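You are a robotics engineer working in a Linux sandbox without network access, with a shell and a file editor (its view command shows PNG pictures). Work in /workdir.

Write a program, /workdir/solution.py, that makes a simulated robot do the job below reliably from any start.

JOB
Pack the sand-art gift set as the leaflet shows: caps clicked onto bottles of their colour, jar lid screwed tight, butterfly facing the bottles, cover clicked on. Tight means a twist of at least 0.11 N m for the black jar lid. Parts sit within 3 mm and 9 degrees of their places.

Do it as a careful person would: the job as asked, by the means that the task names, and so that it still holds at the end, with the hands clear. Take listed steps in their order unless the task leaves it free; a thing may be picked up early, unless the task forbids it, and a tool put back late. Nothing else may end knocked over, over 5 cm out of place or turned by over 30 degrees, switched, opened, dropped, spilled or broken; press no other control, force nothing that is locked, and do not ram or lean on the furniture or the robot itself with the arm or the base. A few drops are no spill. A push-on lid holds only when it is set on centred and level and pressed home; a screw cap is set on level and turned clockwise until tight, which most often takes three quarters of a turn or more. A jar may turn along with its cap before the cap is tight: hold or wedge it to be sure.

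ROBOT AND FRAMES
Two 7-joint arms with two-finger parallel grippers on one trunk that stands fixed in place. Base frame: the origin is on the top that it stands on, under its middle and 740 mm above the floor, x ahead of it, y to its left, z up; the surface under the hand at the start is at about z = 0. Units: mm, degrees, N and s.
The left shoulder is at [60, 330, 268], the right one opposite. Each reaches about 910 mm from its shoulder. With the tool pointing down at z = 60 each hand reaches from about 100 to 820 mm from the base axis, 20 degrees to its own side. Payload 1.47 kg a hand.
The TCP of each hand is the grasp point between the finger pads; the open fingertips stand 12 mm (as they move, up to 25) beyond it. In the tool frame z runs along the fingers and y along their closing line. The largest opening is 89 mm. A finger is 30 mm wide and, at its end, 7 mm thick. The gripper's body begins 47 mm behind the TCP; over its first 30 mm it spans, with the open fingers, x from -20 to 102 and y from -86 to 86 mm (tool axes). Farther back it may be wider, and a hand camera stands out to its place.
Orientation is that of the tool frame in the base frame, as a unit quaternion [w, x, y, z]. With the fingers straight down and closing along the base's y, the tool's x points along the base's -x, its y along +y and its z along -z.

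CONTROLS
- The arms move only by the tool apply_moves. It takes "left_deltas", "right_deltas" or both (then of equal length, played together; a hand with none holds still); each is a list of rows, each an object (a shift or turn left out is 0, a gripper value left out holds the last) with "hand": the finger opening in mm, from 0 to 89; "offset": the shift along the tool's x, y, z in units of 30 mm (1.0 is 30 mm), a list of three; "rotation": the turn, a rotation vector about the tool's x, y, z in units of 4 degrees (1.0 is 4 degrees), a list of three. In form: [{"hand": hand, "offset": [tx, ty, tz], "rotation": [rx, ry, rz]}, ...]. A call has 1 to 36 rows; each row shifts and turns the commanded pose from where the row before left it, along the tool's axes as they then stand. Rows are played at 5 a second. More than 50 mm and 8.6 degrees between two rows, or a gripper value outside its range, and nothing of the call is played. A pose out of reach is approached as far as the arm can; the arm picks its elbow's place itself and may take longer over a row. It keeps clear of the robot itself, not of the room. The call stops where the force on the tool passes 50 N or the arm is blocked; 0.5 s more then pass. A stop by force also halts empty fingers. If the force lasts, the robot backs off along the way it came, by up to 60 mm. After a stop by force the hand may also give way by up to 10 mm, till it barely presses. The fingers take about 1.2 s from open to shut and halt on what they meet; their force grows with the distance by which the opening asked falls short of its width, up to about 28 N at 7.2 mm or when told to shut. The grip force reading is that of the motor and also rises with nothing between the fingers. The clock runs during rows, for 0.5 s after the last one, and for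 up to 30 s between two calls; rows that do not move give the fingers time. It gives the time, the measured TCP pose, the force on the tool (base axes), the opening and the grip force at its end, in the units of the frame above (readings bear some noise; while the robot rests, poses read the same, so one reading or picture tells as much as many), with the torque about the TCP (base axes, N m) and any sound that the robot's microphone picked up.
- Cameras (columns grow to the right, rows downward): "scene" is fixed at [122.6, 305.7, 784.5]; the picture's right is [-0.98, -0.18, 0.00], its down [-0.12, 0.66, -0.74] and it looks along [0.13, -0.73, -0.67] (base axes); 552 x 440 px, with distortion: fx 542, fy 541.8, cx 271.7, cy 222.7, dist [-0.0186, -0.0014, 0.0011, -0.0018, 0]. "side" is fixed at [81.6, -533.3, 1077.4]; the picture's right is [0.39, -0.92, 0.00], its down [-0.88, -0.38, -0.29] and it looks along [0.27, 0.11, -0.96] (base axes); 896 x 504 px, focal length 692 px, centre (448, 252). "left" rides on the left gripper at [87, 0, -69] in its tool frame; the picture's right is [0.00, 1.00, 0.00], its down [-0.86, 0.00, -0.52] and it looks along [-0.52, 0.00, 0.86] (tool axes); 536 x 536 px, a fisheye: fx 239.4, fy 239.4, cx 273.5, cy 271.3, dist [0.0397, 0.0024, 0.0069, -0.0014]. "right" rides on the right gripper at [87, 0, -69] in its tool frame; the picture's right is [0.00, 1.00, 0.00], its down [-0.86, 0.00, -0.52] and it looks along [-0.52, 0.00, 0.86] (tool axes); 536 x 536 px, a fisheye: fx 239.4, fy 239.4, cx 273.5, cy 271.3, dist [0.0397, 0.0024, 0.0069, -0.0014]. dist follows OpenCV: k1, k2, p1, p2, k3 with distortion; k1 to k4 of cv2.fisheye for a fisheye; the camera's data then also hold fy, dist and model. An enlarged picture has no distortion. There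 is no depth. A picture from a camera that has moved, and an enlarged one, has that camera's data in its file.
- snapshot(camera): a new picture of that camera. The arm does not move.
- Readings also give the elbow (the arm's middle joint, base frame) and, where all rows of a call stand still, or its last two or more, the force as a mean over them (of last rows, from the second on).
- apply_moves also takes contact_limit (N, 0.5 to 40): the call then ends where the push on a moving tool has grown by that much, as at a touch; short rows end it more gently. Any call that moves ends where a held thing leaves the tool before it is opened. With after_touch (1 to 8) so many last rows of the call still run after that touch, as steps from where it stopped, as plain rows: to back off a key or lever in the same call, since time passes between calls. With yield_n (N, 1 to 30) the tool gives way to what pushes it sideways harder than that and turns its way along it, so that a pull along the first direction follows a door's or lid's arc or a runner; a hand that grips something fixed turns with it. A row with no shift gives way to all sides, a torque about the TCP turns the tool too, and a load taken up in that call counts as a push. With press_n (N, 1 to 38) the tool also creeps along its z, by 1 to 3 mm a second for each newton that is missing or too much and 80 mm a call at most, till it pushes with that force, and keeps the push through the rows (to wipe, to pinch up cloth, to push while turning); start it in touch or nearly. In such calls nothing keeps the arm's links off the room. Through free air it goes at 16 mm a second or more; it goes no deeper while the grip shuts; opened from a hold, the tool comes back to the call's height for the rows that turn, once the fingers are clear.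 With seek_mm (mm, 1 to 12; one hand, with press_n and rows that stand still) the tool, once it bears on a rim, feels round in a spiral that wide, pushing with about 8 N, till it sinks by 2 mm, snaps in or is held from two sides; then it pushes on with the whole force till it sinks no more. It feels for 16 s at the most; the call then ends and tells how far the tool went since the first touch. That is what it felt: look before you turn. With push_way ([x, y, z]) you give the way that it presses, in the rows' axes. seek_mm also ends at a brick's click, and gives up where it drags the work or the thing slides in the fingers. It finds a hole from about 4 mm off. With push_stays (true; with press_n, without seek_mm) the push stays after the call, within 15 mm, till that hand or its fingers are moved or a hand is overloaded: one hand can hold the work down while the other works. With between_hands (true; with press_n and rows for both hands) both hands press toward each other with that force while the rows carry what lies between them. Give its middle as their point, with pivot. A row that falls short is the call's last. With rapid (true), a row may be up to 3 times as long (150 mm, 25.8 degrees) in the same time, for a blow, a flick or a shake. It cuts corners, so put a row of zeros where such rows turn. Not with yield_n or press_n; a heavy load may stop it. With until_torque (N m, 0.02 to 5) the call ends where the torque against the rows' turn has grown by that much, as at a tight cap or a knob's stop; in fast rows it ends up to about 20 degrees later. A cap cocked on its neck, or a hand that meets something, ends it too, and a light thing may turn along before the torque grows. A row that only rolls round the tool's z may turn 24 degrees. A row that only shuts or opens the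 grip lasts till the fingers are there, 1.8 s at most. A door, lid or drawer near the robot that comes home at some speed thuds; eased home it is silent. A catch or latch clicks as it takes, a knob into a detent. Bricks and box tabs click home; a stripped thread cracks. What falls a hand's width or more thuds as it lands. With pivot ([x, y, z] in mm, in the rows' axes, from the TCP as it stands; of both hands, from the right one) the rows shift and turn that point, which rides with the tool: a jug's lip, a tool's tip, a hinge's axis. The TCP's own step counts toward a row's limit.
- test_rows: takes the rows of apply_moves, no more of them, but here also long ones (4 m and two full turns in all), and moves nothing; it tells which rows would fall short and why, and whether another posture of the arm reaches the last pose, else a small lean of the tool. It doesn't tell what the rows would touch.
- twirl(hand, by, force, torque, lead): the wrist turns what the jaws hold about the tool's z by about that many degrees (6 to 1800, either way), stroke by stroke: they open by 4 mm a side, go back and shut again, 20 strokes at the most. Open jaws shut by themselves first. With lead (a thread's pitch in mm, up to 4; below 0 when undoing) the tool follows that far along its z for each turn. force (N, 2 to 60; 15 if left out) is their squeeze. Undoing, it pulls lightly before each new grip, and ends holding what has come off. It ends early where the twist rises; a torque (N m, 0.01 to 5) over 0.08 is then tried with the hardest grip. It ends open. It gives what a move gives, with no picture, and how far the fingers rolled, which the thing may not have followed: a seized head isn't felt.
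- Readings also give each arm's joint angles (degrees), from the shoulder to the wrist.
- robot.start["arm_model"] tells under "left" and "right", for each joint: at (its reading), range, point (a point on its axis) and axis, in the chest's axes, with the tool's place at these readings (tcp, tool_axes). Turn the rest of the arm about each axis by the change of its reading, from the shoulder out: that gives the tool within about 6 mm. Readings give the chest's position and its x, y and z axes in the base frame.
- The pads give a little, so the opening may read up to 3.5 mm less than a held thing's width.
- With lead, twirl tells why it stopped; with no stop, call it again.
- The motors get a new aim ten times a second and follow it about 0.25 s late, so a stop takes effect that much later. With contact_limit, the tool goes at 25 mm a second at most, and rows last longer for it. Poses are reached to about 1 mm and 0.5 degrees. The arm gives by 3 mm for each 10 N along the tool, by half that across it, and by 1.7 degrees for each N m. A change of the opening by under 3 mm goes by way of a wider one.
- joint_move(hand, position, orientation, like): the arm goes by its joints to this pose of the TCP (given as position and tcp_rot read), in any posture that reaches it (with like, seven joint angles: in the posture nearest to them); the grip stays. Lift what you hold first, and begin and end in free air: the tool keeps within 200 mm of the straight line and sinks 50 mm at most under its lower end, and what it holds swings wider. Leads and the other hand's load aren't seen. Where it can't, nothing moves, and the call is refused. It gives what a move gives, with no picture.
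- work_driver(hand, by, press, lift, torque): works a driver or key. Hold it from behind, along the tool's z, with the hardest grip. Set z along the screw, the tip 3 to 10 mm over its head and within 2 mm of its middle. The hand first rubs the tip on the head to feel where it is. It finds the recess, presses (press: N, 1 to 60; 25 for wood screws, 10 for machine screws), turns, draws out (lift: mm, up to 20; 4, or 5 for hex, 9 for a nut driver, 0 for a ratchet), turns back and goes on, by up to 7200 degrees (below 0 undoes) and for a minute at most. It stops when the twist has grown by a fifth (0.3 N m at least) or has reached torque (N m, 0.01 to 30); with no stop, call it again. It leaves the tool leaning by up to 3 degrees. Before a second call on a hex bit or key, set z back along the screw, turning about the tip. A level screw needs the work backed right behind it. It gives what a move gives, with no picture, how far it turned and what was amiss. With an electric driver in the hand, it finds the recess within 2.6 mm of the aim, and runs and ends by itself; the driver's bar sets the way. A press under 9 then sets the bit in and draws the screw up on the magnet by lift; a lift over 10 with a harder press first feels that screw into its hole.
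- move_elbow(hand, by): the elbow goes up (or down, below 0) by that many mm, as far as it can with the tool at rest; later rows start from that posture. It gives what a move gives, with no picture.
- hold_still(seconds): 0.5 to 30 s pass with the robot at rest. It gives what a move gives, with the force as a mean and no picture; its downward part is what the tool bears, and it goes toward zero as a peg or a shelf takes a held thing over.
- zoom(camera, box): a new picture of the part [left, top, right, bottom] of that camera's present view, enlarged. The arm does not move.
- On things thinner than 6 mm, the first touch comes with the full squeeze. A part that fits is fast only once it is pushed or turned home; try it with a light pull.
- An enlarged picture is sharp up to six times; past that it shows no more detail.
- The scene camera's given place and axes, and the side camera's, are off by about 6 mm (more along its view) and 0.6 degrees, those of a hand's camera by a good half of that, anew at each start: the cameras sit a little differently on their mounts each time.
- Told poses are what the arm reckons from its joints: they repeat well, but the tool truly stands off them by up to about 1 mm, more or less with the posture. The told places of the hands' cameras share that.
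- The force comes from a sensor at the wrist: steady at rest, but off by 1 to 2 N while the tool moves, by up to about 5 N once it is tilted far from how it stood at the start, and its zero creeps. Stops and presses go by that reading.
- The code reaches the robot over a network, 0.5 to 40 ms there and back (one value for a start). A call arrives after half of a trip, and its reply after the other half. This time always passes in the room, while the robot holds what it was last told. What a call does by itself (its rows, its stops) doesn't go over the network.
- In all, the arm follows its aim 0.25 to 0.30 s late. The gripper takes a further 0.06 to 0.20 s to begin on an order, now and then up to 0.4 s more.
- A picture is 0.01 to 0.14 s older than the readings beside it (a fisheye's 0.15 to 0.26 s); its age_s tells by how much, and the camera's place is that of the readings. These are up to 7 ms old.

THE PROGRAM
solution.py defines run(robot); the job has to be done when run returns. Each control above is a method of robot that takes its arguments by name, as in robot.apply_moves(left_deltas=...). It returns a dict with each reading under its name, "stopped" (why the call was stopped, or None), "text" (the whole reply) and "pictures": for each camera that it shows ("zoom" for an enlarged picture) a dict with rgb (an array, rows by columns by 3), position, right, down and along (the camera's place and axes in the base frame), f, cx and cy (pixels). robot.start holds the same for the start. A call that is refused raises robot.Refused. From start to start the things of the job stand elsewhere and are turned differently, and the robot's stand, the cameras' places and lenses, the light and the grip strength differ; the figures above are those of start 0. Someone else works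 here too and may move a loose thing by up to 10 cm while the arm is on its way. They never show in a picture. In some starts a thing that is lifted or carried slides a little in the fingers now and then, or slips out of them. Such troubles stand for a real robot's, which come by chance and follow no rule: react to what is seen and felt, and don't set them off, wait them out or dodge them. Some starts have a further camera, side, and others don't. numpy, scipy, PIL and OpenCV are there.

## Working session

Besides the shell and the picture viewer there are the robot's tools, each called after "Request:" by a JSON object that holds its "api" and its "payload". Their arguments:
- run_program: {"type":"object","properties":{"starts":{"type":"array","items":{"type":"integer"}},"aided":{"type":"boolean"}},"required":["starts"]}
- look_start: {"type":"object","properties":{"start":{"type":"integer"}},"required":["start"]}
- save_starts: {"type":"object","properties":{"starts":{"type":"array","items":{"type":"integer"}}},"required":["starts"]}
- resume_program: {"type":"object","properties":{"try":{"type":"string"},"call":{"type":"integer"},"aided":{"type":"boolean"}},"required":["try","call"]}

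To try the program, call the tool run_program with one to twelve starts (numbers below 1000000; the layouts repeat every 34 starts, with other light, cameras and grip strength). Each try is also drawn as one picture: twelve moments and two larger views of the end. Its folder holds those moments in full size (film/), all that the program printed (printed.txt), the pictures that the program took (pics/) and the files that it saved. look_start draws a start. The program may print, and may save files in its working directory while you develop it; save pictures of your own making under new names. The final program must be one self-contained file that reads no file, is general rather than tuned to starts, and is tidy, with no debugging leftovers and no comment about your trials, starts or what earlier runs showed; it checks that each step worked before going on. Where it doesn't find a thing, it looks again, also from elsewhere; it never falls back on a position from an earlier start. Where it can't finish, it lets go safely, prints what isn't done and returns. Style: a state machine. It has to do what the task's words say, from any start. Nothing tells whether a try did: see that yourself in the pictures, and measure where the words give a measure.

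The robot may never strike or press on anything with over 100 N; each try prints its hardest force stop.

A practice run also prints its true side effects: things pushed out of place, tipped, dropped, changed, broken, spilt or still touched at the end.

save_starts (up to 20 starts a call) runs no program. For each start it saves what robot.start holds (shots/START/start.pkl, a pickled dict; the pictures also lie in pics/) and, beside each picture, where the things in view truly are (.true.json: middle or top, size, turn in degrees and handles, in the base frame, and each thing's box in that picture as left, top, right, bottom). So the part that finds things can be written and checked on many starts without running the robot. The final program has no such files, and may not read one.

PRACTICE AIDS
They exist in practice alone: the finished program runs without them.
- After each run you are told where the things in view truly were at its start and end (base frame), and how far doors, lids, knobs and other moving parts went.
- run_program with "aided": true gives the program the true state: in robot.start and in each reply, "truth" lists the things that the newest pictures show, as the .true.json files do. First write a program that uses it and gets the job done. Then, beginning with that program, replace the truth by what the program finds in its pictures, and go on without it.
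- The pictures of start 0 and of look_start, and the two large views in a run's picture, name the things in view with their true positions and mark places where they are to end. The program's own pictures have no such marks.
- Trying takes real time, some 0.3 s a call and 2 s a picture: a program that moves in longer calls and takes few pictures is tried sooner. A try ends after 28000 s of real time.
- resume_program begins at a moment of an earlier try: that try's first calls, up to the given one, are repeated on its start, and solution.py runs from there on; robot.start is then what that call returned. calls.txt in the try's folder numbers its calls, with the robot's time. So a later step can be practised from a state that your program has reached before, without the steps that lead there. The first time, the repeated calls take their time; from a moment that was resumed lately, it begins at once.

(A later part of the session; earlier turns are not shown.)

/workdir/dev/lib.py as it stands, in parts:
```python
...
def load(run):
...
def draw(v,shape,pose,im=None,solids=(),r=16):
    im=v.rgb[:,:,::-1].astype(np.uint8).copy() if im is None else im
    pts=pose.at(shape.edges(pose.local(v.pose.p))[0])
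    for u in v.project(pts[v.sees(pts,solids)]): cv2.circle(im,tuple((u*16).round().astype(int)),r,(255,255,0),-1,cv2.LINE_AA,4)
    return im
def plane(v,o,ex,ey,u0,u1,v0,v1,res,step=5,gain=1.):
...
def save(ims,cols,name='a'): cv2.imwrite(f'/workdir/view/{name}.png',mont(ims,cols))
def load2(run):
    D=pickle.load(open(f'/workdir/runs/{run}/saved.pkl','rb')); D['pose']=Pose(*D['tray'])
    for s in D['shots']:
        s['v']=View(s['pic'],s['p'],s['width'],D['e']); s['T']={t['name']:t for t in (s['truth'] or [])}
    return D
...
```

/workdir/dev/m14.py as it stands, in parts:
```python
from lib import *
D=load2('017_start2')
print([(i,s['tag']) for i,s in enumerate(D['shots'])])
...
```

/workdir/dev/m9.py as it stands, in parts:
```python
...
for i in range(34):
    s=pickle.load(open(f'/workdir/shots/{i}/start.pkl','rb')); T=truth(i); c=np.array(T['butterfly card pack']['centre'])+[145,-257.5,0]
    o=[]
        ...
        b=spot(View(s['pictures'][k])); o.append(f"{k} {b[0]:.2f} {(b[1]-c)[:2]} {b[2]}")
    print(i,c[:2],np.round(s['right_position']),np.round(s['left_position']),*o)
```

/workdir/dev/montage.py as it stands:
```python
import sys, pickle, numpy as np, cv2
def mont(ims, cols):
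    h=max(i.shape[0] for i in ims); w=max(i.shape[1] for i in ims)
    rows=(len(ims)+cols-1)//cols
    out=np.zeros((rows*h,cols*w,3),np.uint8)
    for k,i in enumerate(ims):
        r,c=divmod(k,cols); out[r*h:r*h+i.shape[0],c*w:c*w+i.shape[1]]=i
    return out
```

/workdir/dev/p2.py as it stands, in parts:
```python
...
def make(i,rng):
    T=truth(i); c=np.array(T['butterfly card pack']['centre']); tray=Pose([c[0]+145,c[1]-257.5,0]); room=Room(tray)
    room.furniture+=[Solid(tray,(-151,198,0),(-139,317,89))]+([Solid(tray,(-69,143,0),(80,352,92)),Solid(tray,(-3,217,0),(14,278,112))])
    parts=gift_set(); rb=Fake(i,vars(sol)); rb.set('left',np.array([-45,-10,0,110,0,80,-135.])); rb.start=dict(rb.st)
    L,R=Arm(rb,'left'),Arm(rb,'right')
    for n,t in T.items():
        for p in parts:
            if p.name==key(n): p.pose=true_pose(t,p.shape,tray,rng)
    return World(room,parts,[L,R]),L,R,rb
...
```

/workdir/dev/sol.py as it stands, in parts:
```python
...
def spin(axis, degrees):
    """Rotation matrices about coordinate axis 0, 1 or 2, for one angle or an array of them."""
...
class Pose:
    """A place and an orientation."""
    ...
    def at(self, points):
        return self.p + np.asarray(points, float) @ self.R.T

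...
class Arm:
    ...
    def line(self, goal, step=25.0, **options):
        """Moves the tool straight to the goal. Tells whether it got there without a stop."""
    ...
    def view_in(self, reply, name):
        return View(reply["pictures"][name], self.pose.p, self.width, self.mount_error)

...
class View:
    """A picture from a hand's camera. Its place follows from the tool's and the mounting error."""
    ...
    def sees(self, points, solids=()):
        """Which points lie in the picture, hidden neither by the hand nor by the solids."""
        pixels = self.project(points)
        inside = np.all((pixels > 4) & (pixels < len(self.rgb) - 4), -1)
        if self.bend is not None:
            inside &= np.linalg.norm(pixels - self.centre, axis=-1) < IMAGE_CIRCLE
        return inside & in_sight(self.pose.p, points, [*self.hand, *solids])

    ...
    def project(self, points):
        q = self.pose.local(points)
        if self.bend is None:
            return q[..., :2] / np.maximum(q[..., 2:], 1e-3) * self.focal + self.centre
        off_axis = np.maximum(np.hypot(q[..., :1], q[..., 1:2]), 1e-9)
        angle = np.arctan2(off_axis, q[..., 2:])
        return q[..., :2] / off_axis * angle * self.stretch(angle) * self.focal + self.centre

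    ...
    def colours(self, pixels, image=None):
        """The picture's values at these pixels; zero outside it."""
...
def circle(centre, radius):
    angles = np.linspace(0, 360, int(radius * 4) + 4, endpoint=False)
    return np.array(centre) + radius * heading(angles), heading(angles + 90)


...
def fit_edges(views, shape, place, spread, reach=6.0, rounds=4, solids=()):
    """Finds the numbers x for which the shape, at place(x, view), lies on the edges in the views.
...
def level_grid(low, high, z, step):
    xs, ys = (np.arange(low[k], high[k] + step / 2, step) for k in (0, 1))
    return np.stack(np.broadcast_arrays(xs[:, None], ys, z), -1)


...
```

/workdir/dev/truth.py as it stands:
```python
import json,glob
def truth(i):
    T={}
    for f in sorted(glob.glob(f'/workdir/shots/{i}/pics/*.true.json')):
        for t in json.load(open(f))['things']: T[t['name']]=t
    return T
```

View /workdir/view/a.png

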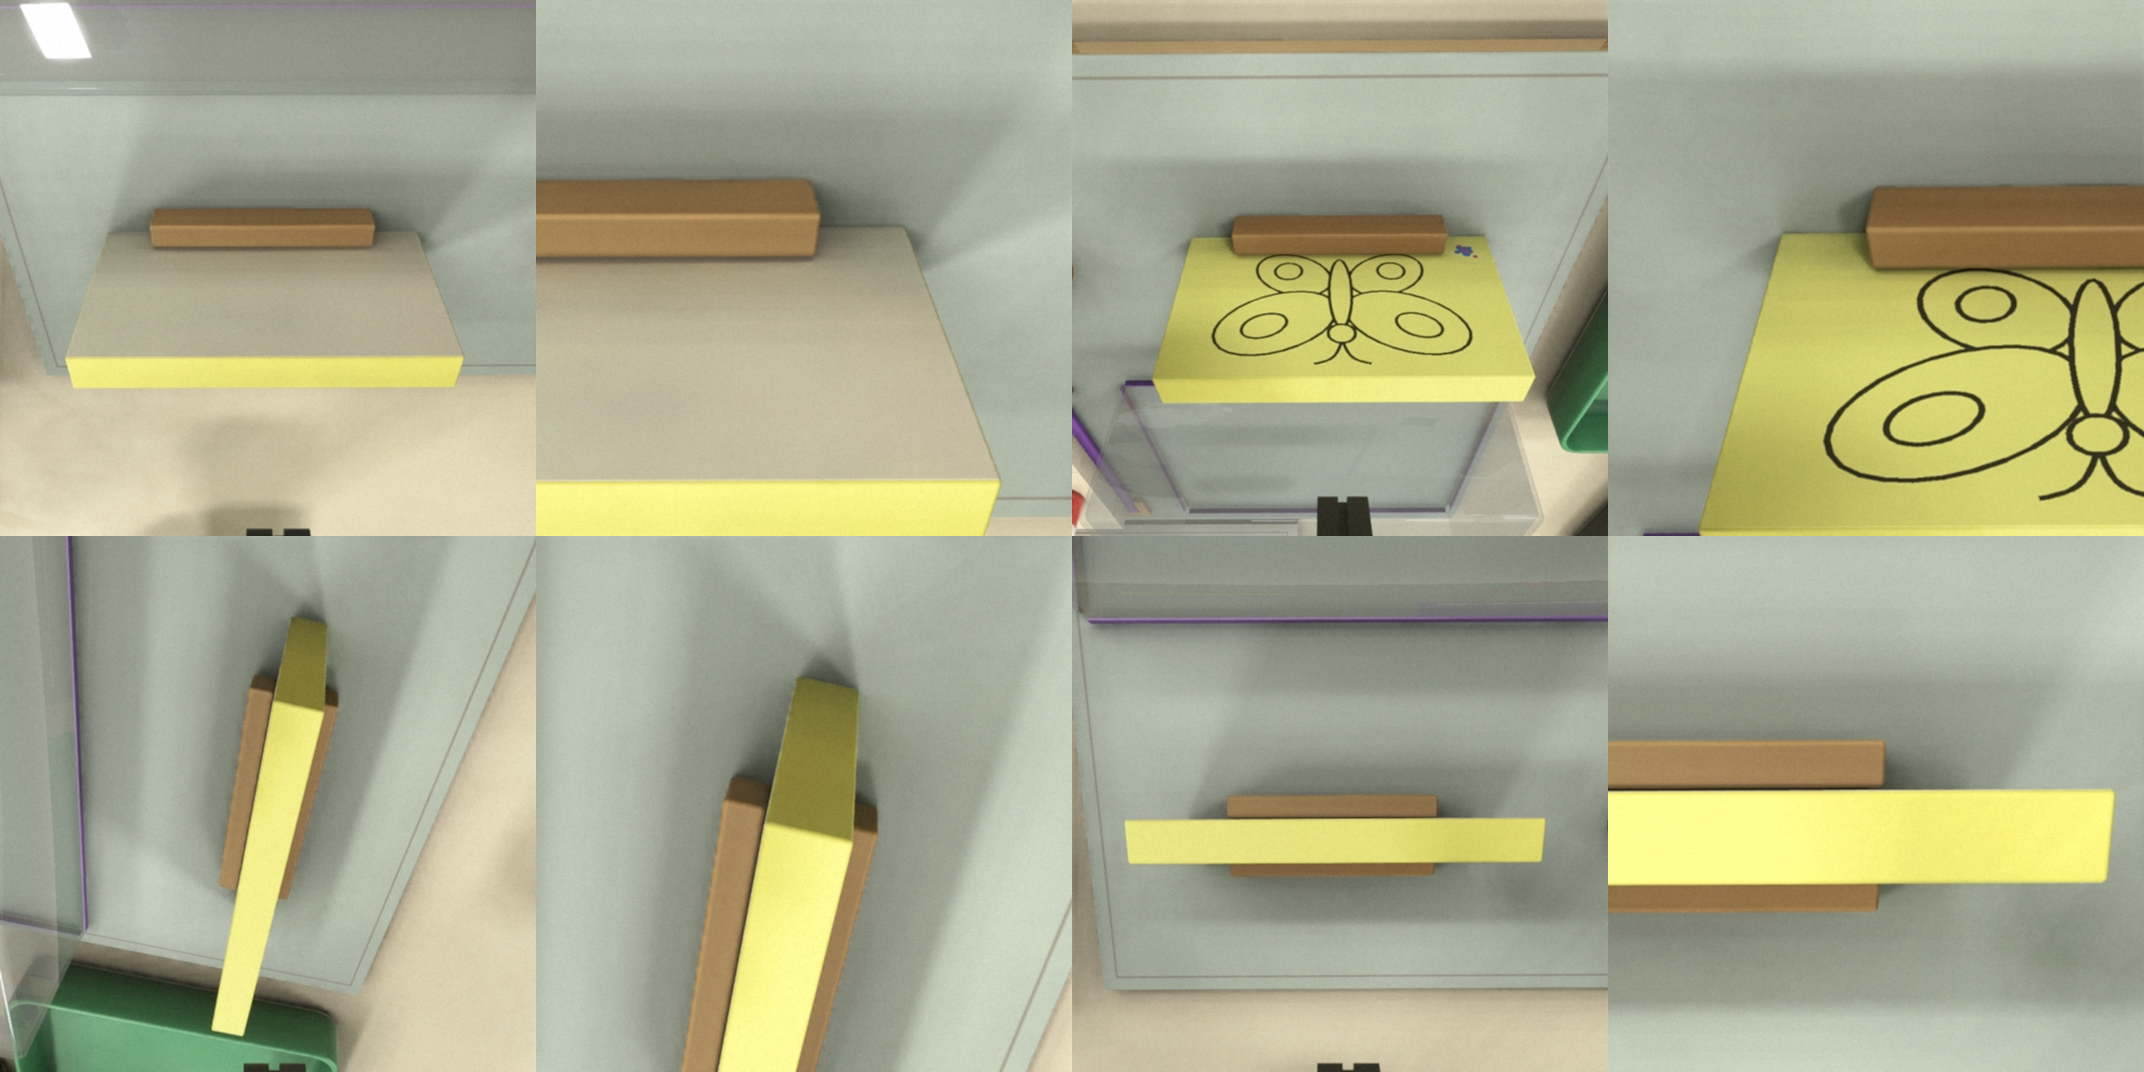

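View /workdir/view/b.png

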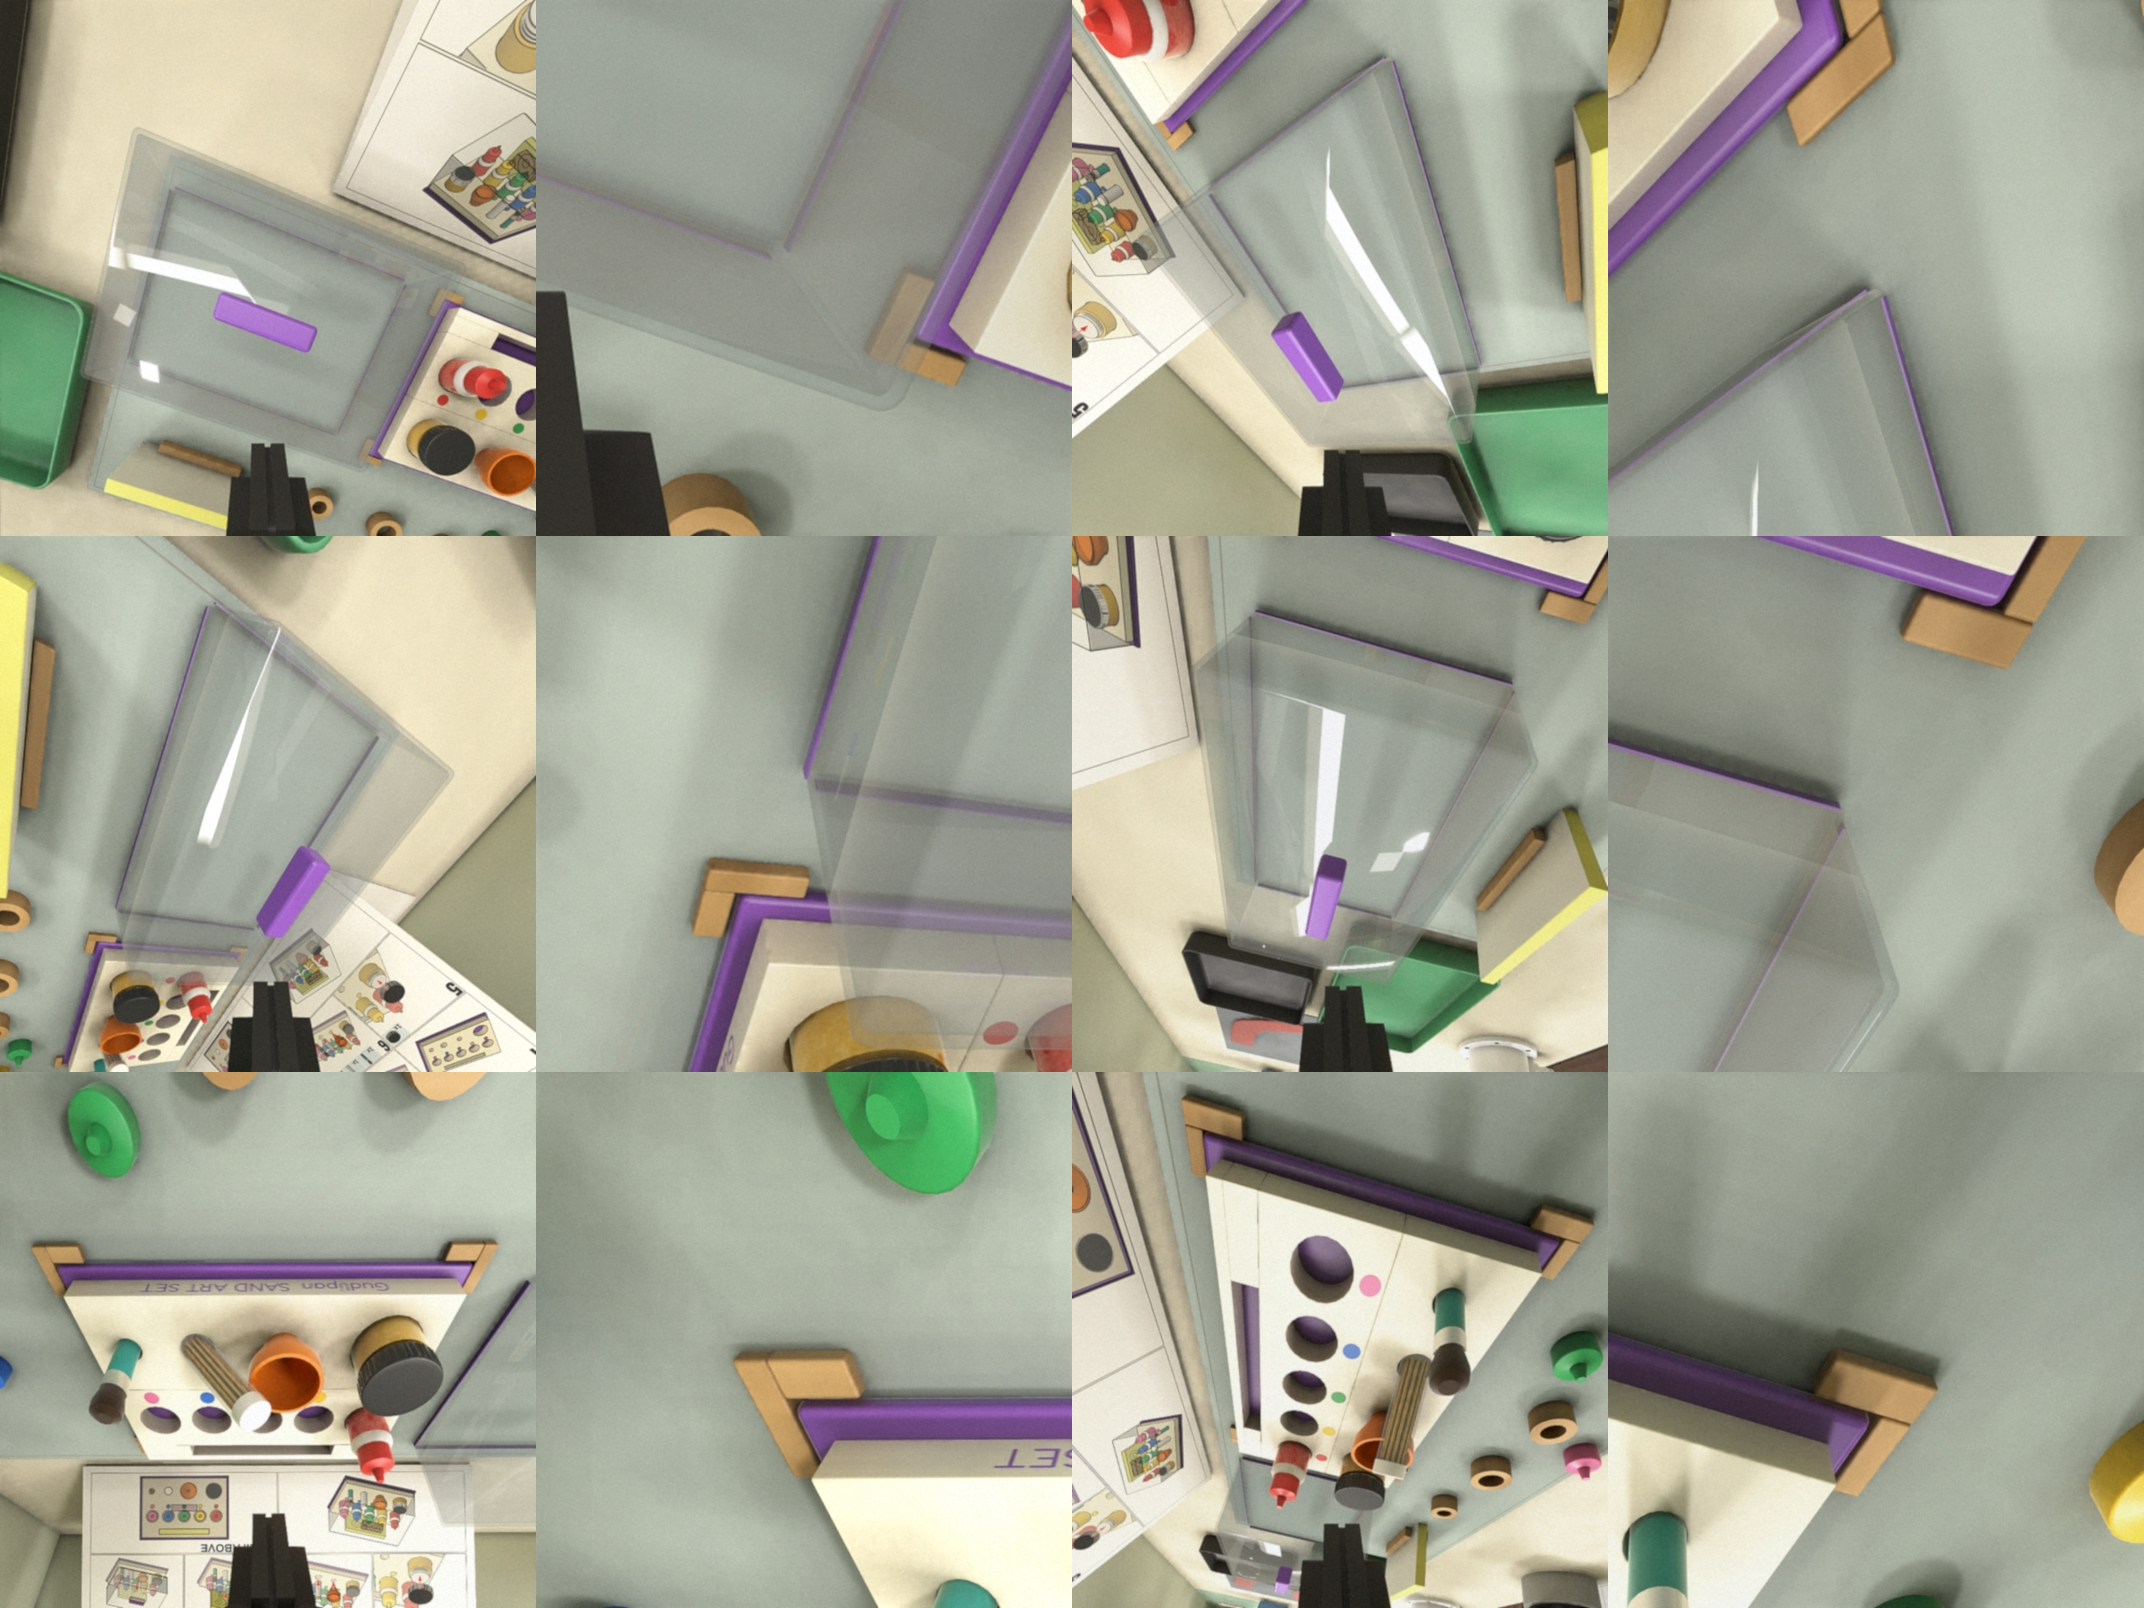

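```bash
cd /workdir/dev && cat > m15.py <<'E'
from lib import *
D=load2('017_start2'); tray=D['pose']
def box_edges(low,high,eye,clear=False):
    low,high=np.array(low,float),np.array(high,float); P,Dr=[],[]
    for k in range(3):
        i,j=(k+1)%3,(k+2)%3
        for a,b in product((0,1),(0,1)):
            p=low.copy(); p[i]=(low,high)[a][i]; p[j]=(low,high)[b][j]
            if clear or (eye[i]-p[i])*(2*a-1)>0 or (eye[j]-p[j])*(2*b-1)>0:
                t=np.arange(2,high[k]-low[k]-2,1.5); P.append(p+t[:,None]*np.eye(3)[k]); Dr.append(np.tile(np.eye(3)[k],(len(t),1)))
    return np.vstack(P),np.vstack(Dr)
class B:
    def __init__(s,size,clear=False): s.size=np.array(size,float); s.clear=clear
    def edges(s,eye): return box_edges(-s.size*[.5,.5,0],s.size*[.5,.5,1],eye,s.clear)
class Sc(Pose):
    def __init__(s,p,R,k): s.p,s.R0,s.k=np.array(p,float),R,k; s.R=R*k
    def local(s,pts): return (np.asarray(pts)-s.p)@s.R0/s.k
cv=[s['v'] for s in D['shots'] if s['tag']=='cover'][::2]; kv=[s['v'] for s in D['shots'] if s['tag']=='card'][::2]
for name,vs,p,size,clear in(('handle',cv,(5.5,247.5,97),(15,60,15),False),('shell',cv,(5.5,247.5,12.2),(148,208,85),True),('card',kv,(-145,257.5,12.2),(12,118,77),False)):
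    size=np.array(size,float); p=np.array(p)
    for it in range(3):
        f=lambda x,v:Sc(tray.at(p+x[:3]),tray.R@spin(2,x[3]),1+x[4:]/size)
        x,share=fit_edges(vs,B(size,clear),f,[3,3,4,1,3,3,4],reach=6 if it==0 else 3); p=p+x[:3]; size=size+x[4:]
        print(name,p,size,x[3].round(2),round(share,2))
    ims=[draw(v,B(size,clear),Pose(tray.at(p),tray.R),r=8) for v in vs]
    if name=='handle': H=ims
    if name=='shell': S=ims
save(H+S,4)
E
python3 m15.py
```

```text
handle [  4.95 246.19  98.02] [15.2  58.63 16.88] -0.02 0.9
handle [  4.96 246.19  98.01] [15.17 58.55 16.89] -0.04 0.89
handle [  4.96 246.19  98.  ] [15.17 58.55 16.89] -0.04 0.89
shell [  5.09 245.78  16.6 ] [147.41 207.78  78.62] 0.01 0.15
shell [  5.07 245.78  16.6 ] [147.44 207.81  78.59] 0.02 0.15
shell [  5.07 245.78  16.6 ] [147.45 207.81  78.59] 0.02 0.15
card [-145.25  258.32   11.24] [ 11.94 117.24  77.86] 0.07 0.85
card [-145.25  258.33   11.23] [ 11.94 117.24  77.86] 0.07 0.86
card [-145.25  258.33   11.23] [ 11.94 117.24  77.86] 0.07 0.85
```

View /workdir/view/a.png

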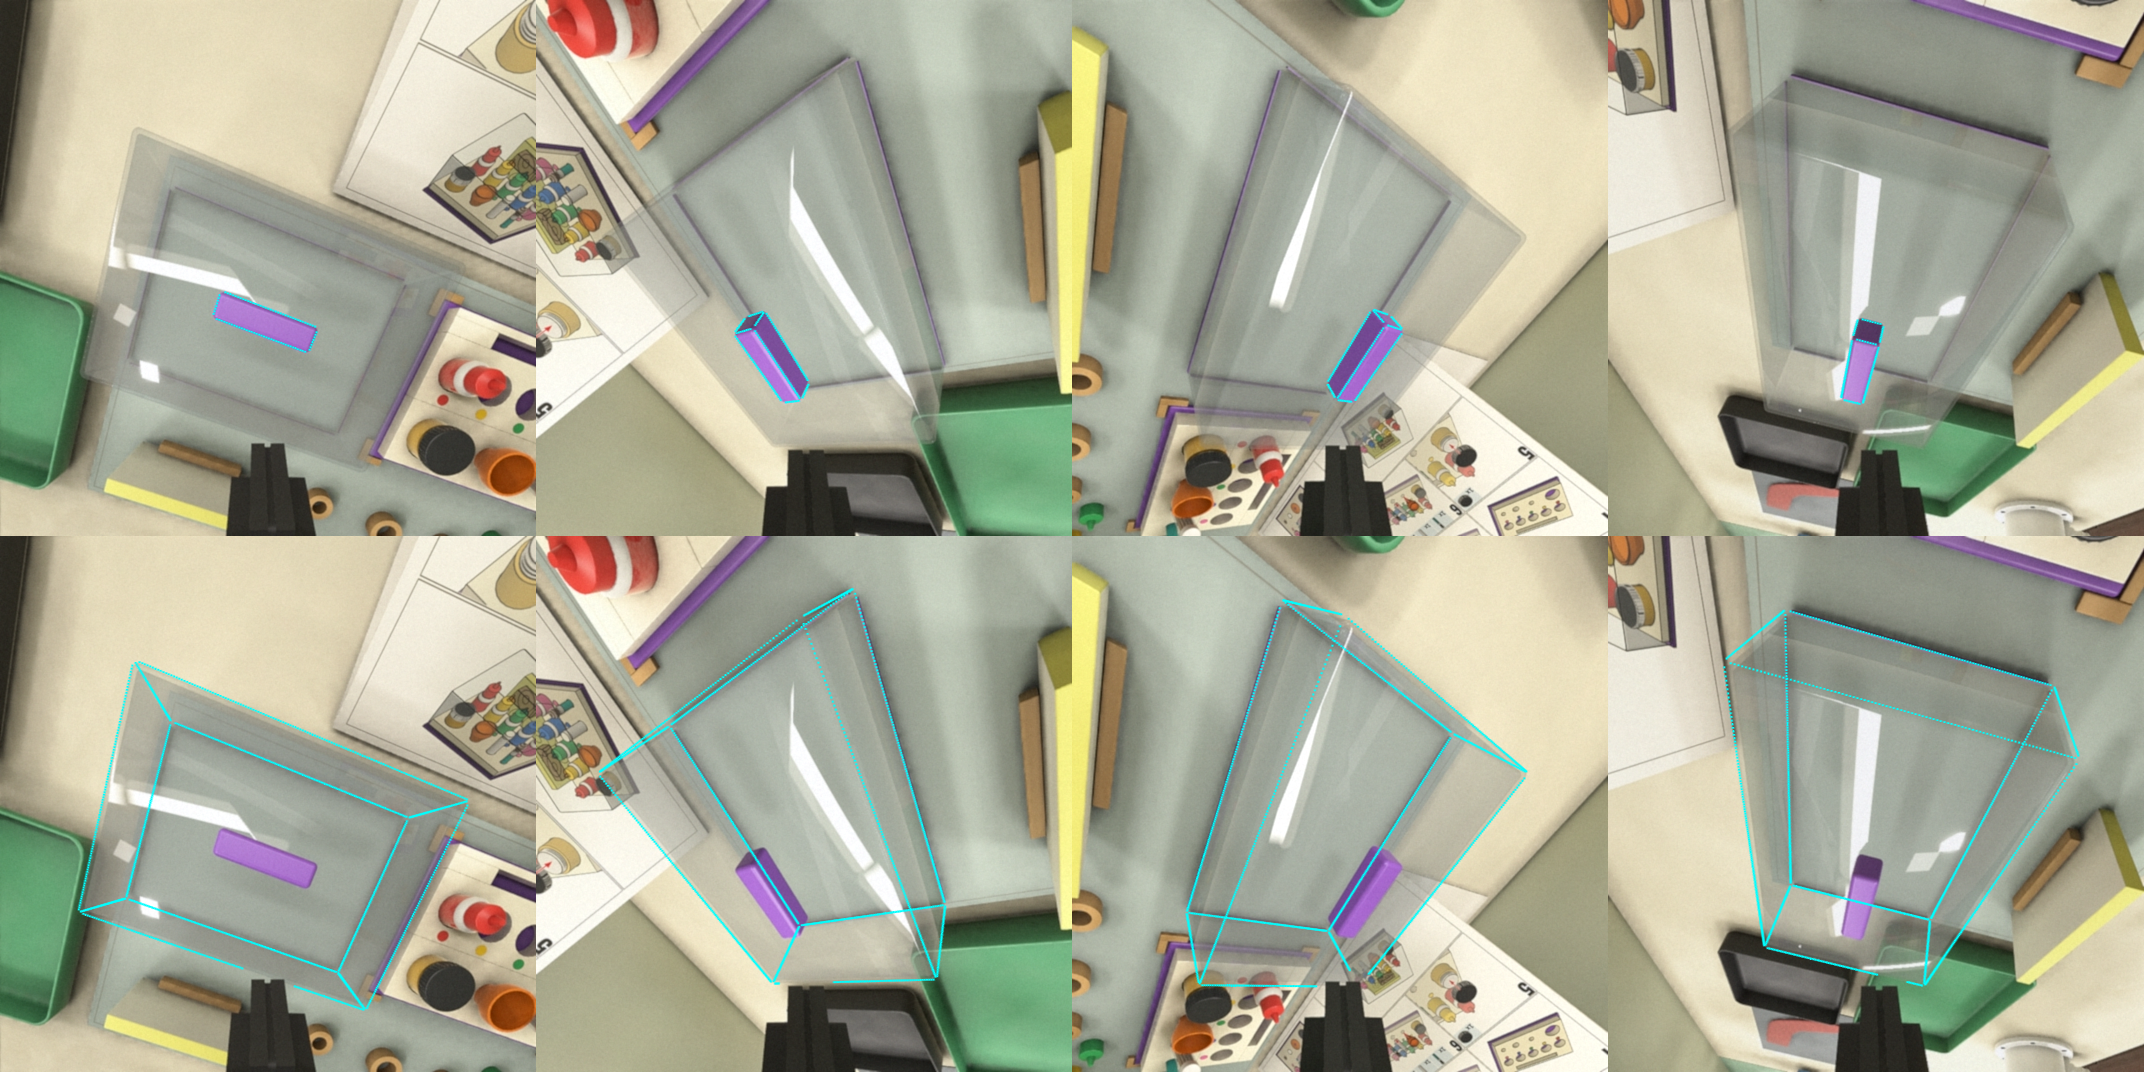

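```bash
cd /workdir/dev && cat > m16.py <<'E'
from lib import *
from truth import truth
ims=[]
for i in range(34):
    T=truth(i); c=T['butterfly card pack']; st=pickle.load(open(f'/workdir/shots/{i}/start.pkl','rb'))
    print(i,c['centre'],c['yaw'],c['tilt'],end=' | ')
    tray=Pose([c['centre'][0]+145,c['centre'][1]-257.5,0])
    v=View(st['pictures']['left'],np.array(st['left_position']),89,np.zeros(6))
    im=plane(v,tray.at((0,0,110)),-Y,X,-400,-100,-190,150,1,step=1000); cv2.putText(im,str(i),(3,15),0,.6,(0,0,255),2); ims.append(im)
save(ims,7)
E
python3 m16.py
```

```text
0 [271.0, -155.0, 51.0] -90.0 0 | 1 [271.0, -55.0, 51.0] -90.0 0 | 2 [271.0, -55.0, 51.0] -90.0 0 | 3 [271.0, 95.0, 51.0] -90.0 0 | 4 [271.0, 45.0, 51.0] -90.0 0 | 5 [271.0, 45.0, 51.0] -90.0 0 | 6 [271.0, 45.0, 51.0] -90.0 0 | 7 [271.0, -155.0, 51.0] -90.0 0 | 8 [271.0, 45.0, 51.0] -90.0 0 | 9 [271.0, 95.0, 51.0] -90.0 0 | 10 [271.0, 45.0, 51.0] -90.0 0 | 11 [271.0, 45.0, 51.0] -90.0 0 | 12 [271.0, -55.0, 51.0] -90.0 0 | 13 [271.0, -55.0, 51.0] -90.0 0 | 14 [221.0, 45.0, 51.0] -90.0 0 | 15 [271.0, -55.0, 51.0] -90.0 0 | 16 [271.0, 45.0, 51.0] -90.0 0 | 17 [271.0, 45.0, 51.0] -90.0 0 | 18 [271.0, 45.0, 51.0] -90.0 0 | 19 [271.0, 45.0, 51.0] -90.0 0 | 20 [271.0, -55.0, 51.0] -90.0 0 | 21 [271.0, -155.0, 51.0] -90.0 0 | 22 [271.0, -55.0, 51.0] -90.0 0 | 23 [271.0, -155.0, 51.0] -90.0 0 | 24 [271.0, -5.0, 51.0] -90.0 0 | 25 [271.0, -155.0, 51.0] -90.0 0 | 26 [271.0, -5.0, 51.0] -90.0 0 | 27 [271.0, 45.0, 51.0] -90.0 0 | 28 [271.0, 45.0, 51.0] -90.0 0 | 29 [271.0, 45.0, 51.0] -90.0 0 | 30 [271.0, 95.0, 51.0] -90.0 0 | 31 [271.0, -55.0, 51.0] -90.0 0 | 32 [271.0, 45.0, 51.0] -90.0 0 | 33 [271.0, 45.0, 51.0] -90.0 0 | 
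```

View /workdir/view/a.png

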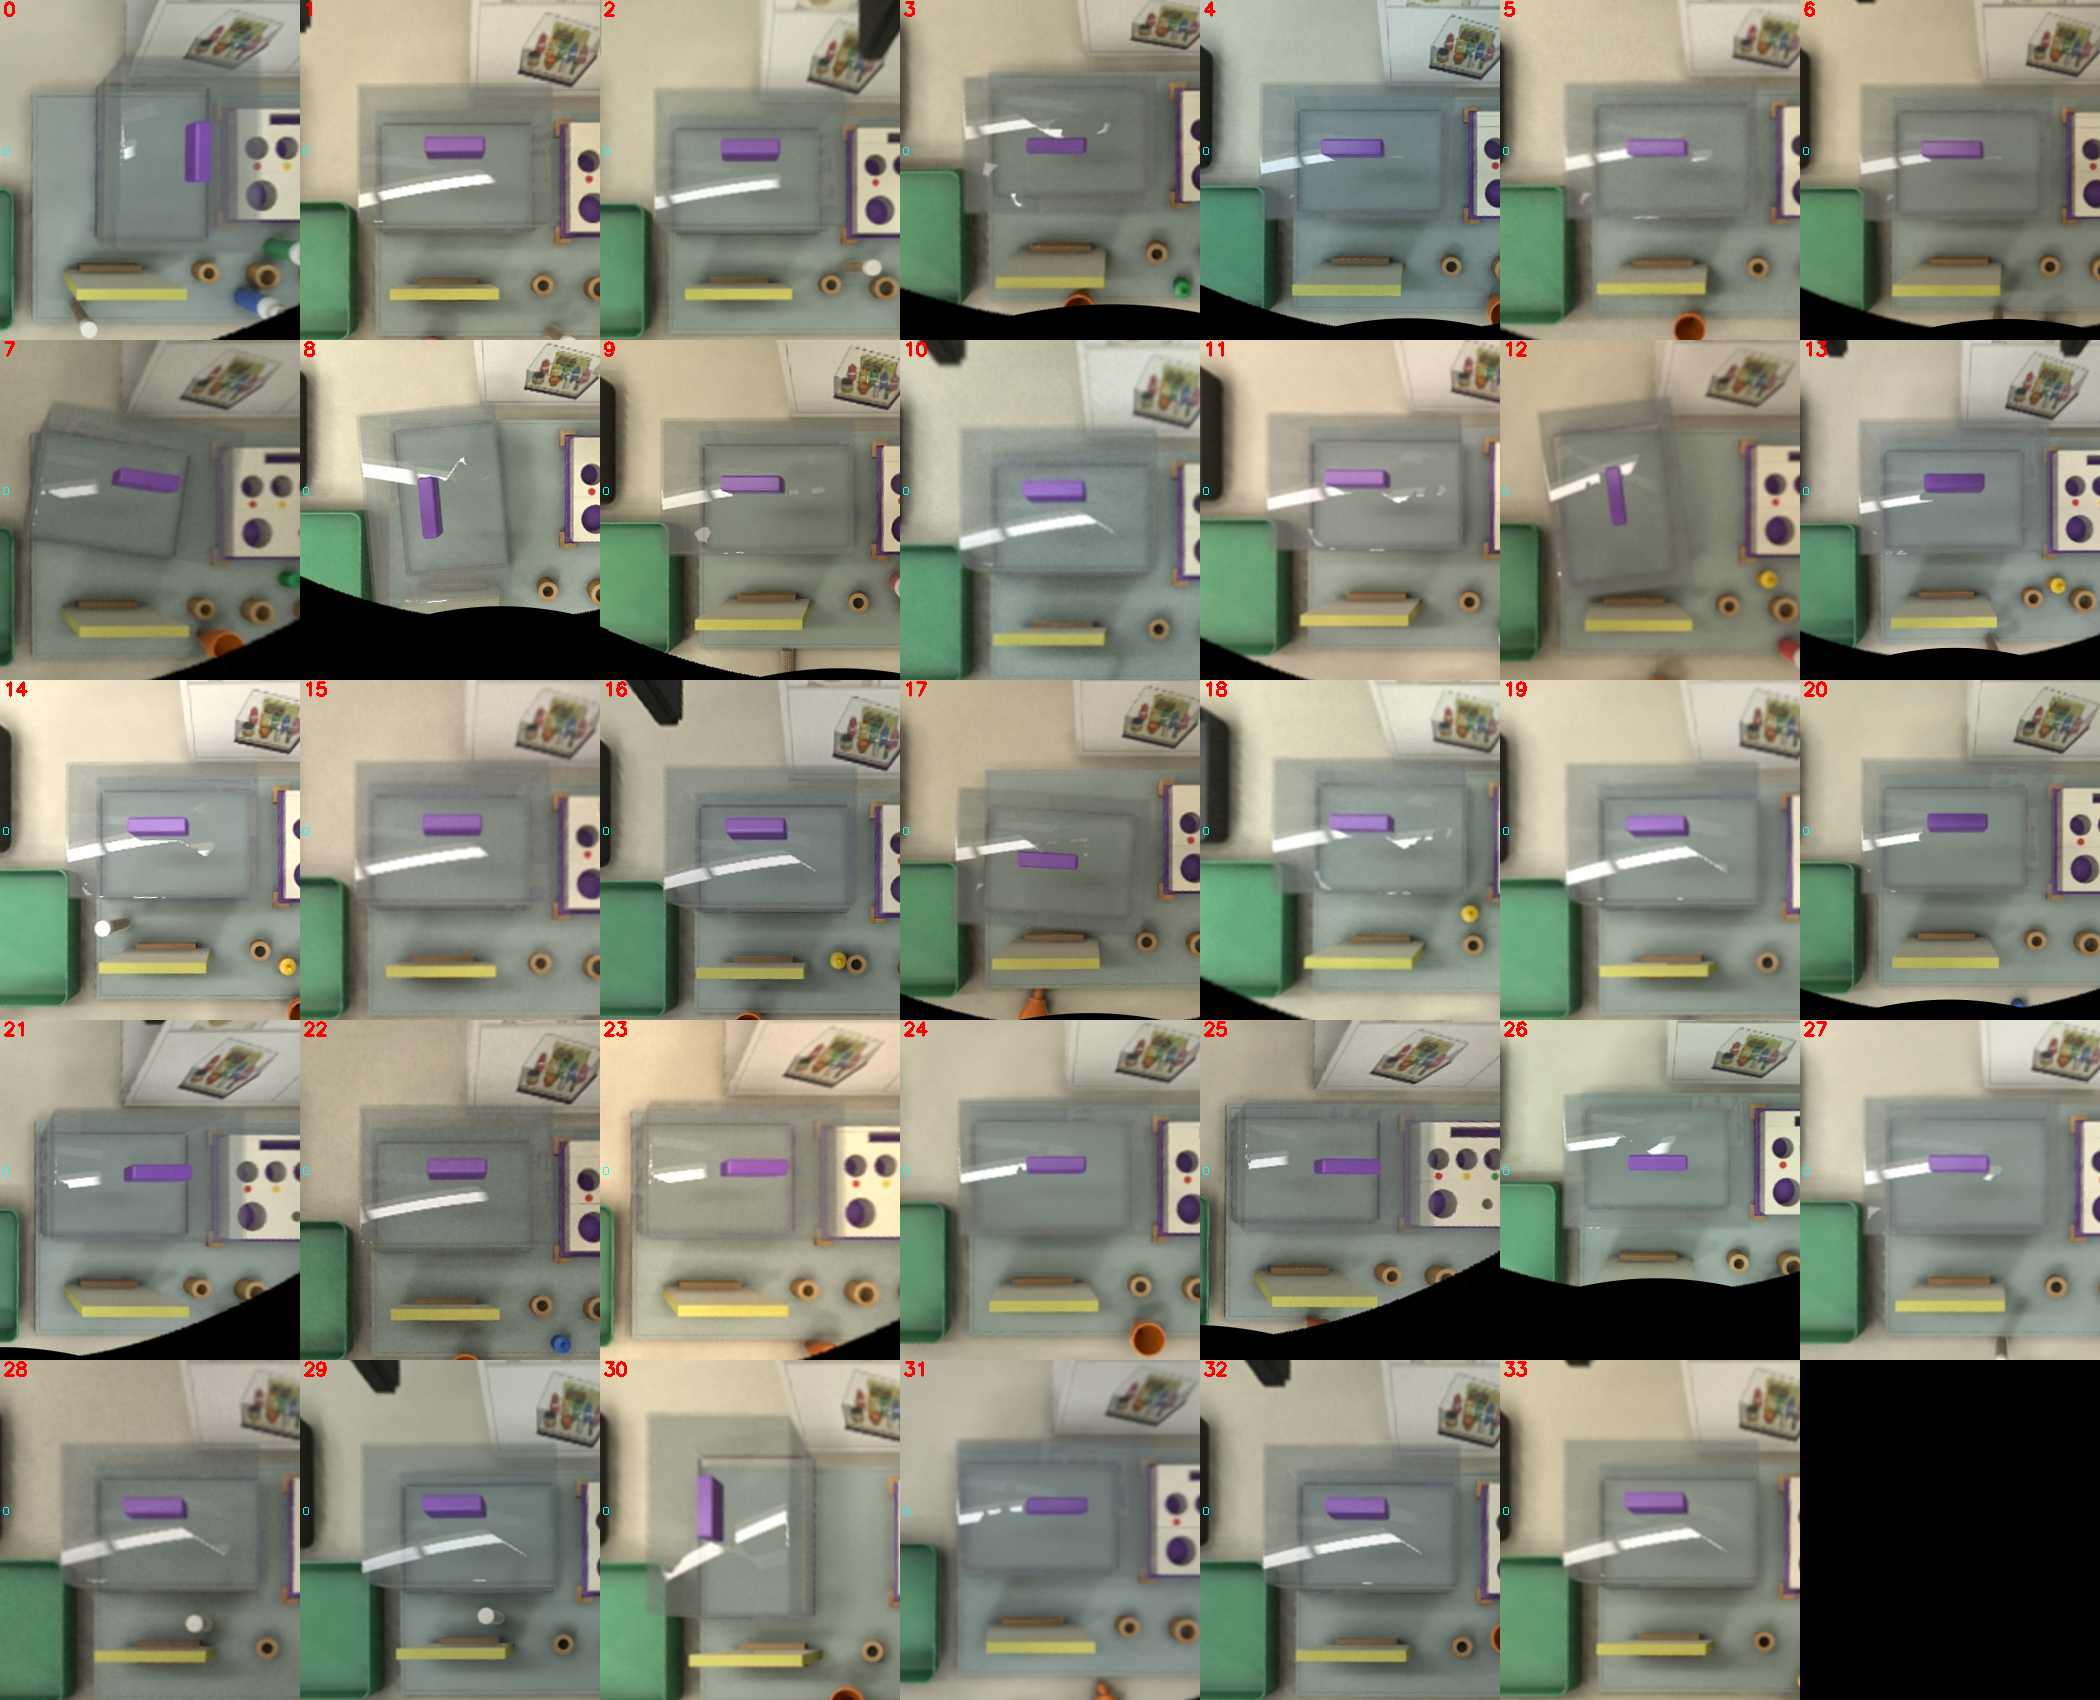

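```bash
cd /workdir/dev && cat > m17.py <<'E'
from lib import *
from truth import truth
import matplotlib
E
python3 -c "import matplotlib" ; cat > m17.py <<'E'
from lib import *
from truth import truth
im=np.full((760,820,3),255,np.uint8)
def px(x,y): return int(420-y),int(340-x)
cv2.rectangle(im,px(-209,-321),px(98,361),(200,200,200),1); cv2.rectangle(im,px(-70,-100),px(70,100),(0,0,0),1); cv2.line(im,px(114,-195),px(114,226),(0,0,0),2); cv2.line(im,px(-400,-337),px(330,-337),(0,0,0),2)
for i in range(34):
    T=truth(i); c=T['butterfly card pack']['centre']; o=np.array([c[0]+145,c[1]-257.5])
    cv2.circle(im,px(60-o[0],-330-o[1]),64,(180,180,255),1)
    for n,t in T.items():
        if 'card' in n: continue
        p=np.array(t['centre'][:2])-o
        cv2.circle(im,px(*p),4 if t['tilt']>5 else 2,(0,0,255) if 'bottle' in n else (255,0,0) if 'cap' in n else (0,0,0) if 'lid' in n else (0,160,0),-1)
    if len(T)<16: print(i,len(T))
cv2.imwrite('../view/a.png',im)
D=load('012_start4'); tray=D['pose']
g=tray.at(level_grid((-200,-310),(90,350),12.2,8)).reshape(-1,3)
for s in D['shots']:
    v=s['v']; ok=v.sees(g)
    if ok.sum()>20: c=np.median(v.colours(v.project(g[ok])),0); print(s['tag'],ok.sum(),c,(c/c[1]).round(3),v.rgb.mean().round(),end=' | ')
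E
python3 m17.py
```

```text
survey 2707 [147.78 152.98 144.17] [0.97 1.   0.94] 115.0 | survey 1657 [145.71 150.1  141.  ] [0.97 1.   0.94] 135.0 | survey 2265 [140.61 145.19 135.43] [0.97 1.   0.93] 128.0 | survey 1989 [139.94 145.38 135.4 ] [0.96 1.   0.93] 149.0 | survey 2134 [142.28 146.54 138.59] [0.97 1.   0.95] 123.0 | survey 1608 [117.5  121.51 114.02] [0.97 1.   0.94] 125.0 | survey 2049 [146.98 152.   142.59] [0.97 1.   0.94] 135.0 | survey 1182 [130.23 135.03 124.74] [0.96 1.   0.92] 138.0 | survey 2489 [137.08 141.33 131.94] [0.97 1.   0.93] 124.0 | survey 1594 [131.56 135.19 126.4 ] [0.97 1.   0.94] 144.0 | survey 2825 [126.39 130.82 122.75] [0.97 1.   0.94] 103.0 | survey 1320 [109.25 114.23 105.4 ] [0.96 1.   0.92] 106.0 | tray 2017 [124.22 129.44 120.5 ] [0.96 1.   0.93] 134.0 | tray 1563 [121.1  125.62 118.01] [0.96 1.   0.94] 138.0 | tray 1620 [124.02 129.93 121.78] [0.95 1.   0.94] 134.0 | orange funnel 89 [135.22 126.15 115.  ] [1.07 1.   0.91] 125.0 | orange funnel 262 [128.28 119.04 103.73] [1.08 1.   0.87] 116.0 | glitter jar 21 [109.8  113.91 105.  ] [0.96 1.   0.92] 100.0 | glitter jar 21 [104.21 109.6  100.94] [0.95 1.   0.92] 95.0 | black jar lid 145 [108.19 115.6  105.69] [0.94 1.   0.91] 102.0 | black jar lid 174 [116.56 121.95 112.15] [0.96 1.   0.92] 109.0 | teal brush 195 [118.56 123.82 115.31] [0.96 1.   0.93] 115.0 | teal brush 418 [118.95 123.44 114.36] [0.96 1.   0.93] 113.0 | pink nozzle cap 156 [112.94 115.71 108.75] [0.98 1.   0.94] 107.0 | pink nozzle cap 299 [ 96.8  100.23  95.03] [0.97 1.   0.95] 93.0 | Traceback (most recent call last):
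  File "<string>", line 1, in <module>
    import matplotlib
ModuleNotFoundError: No module named 'matplotlib'
```

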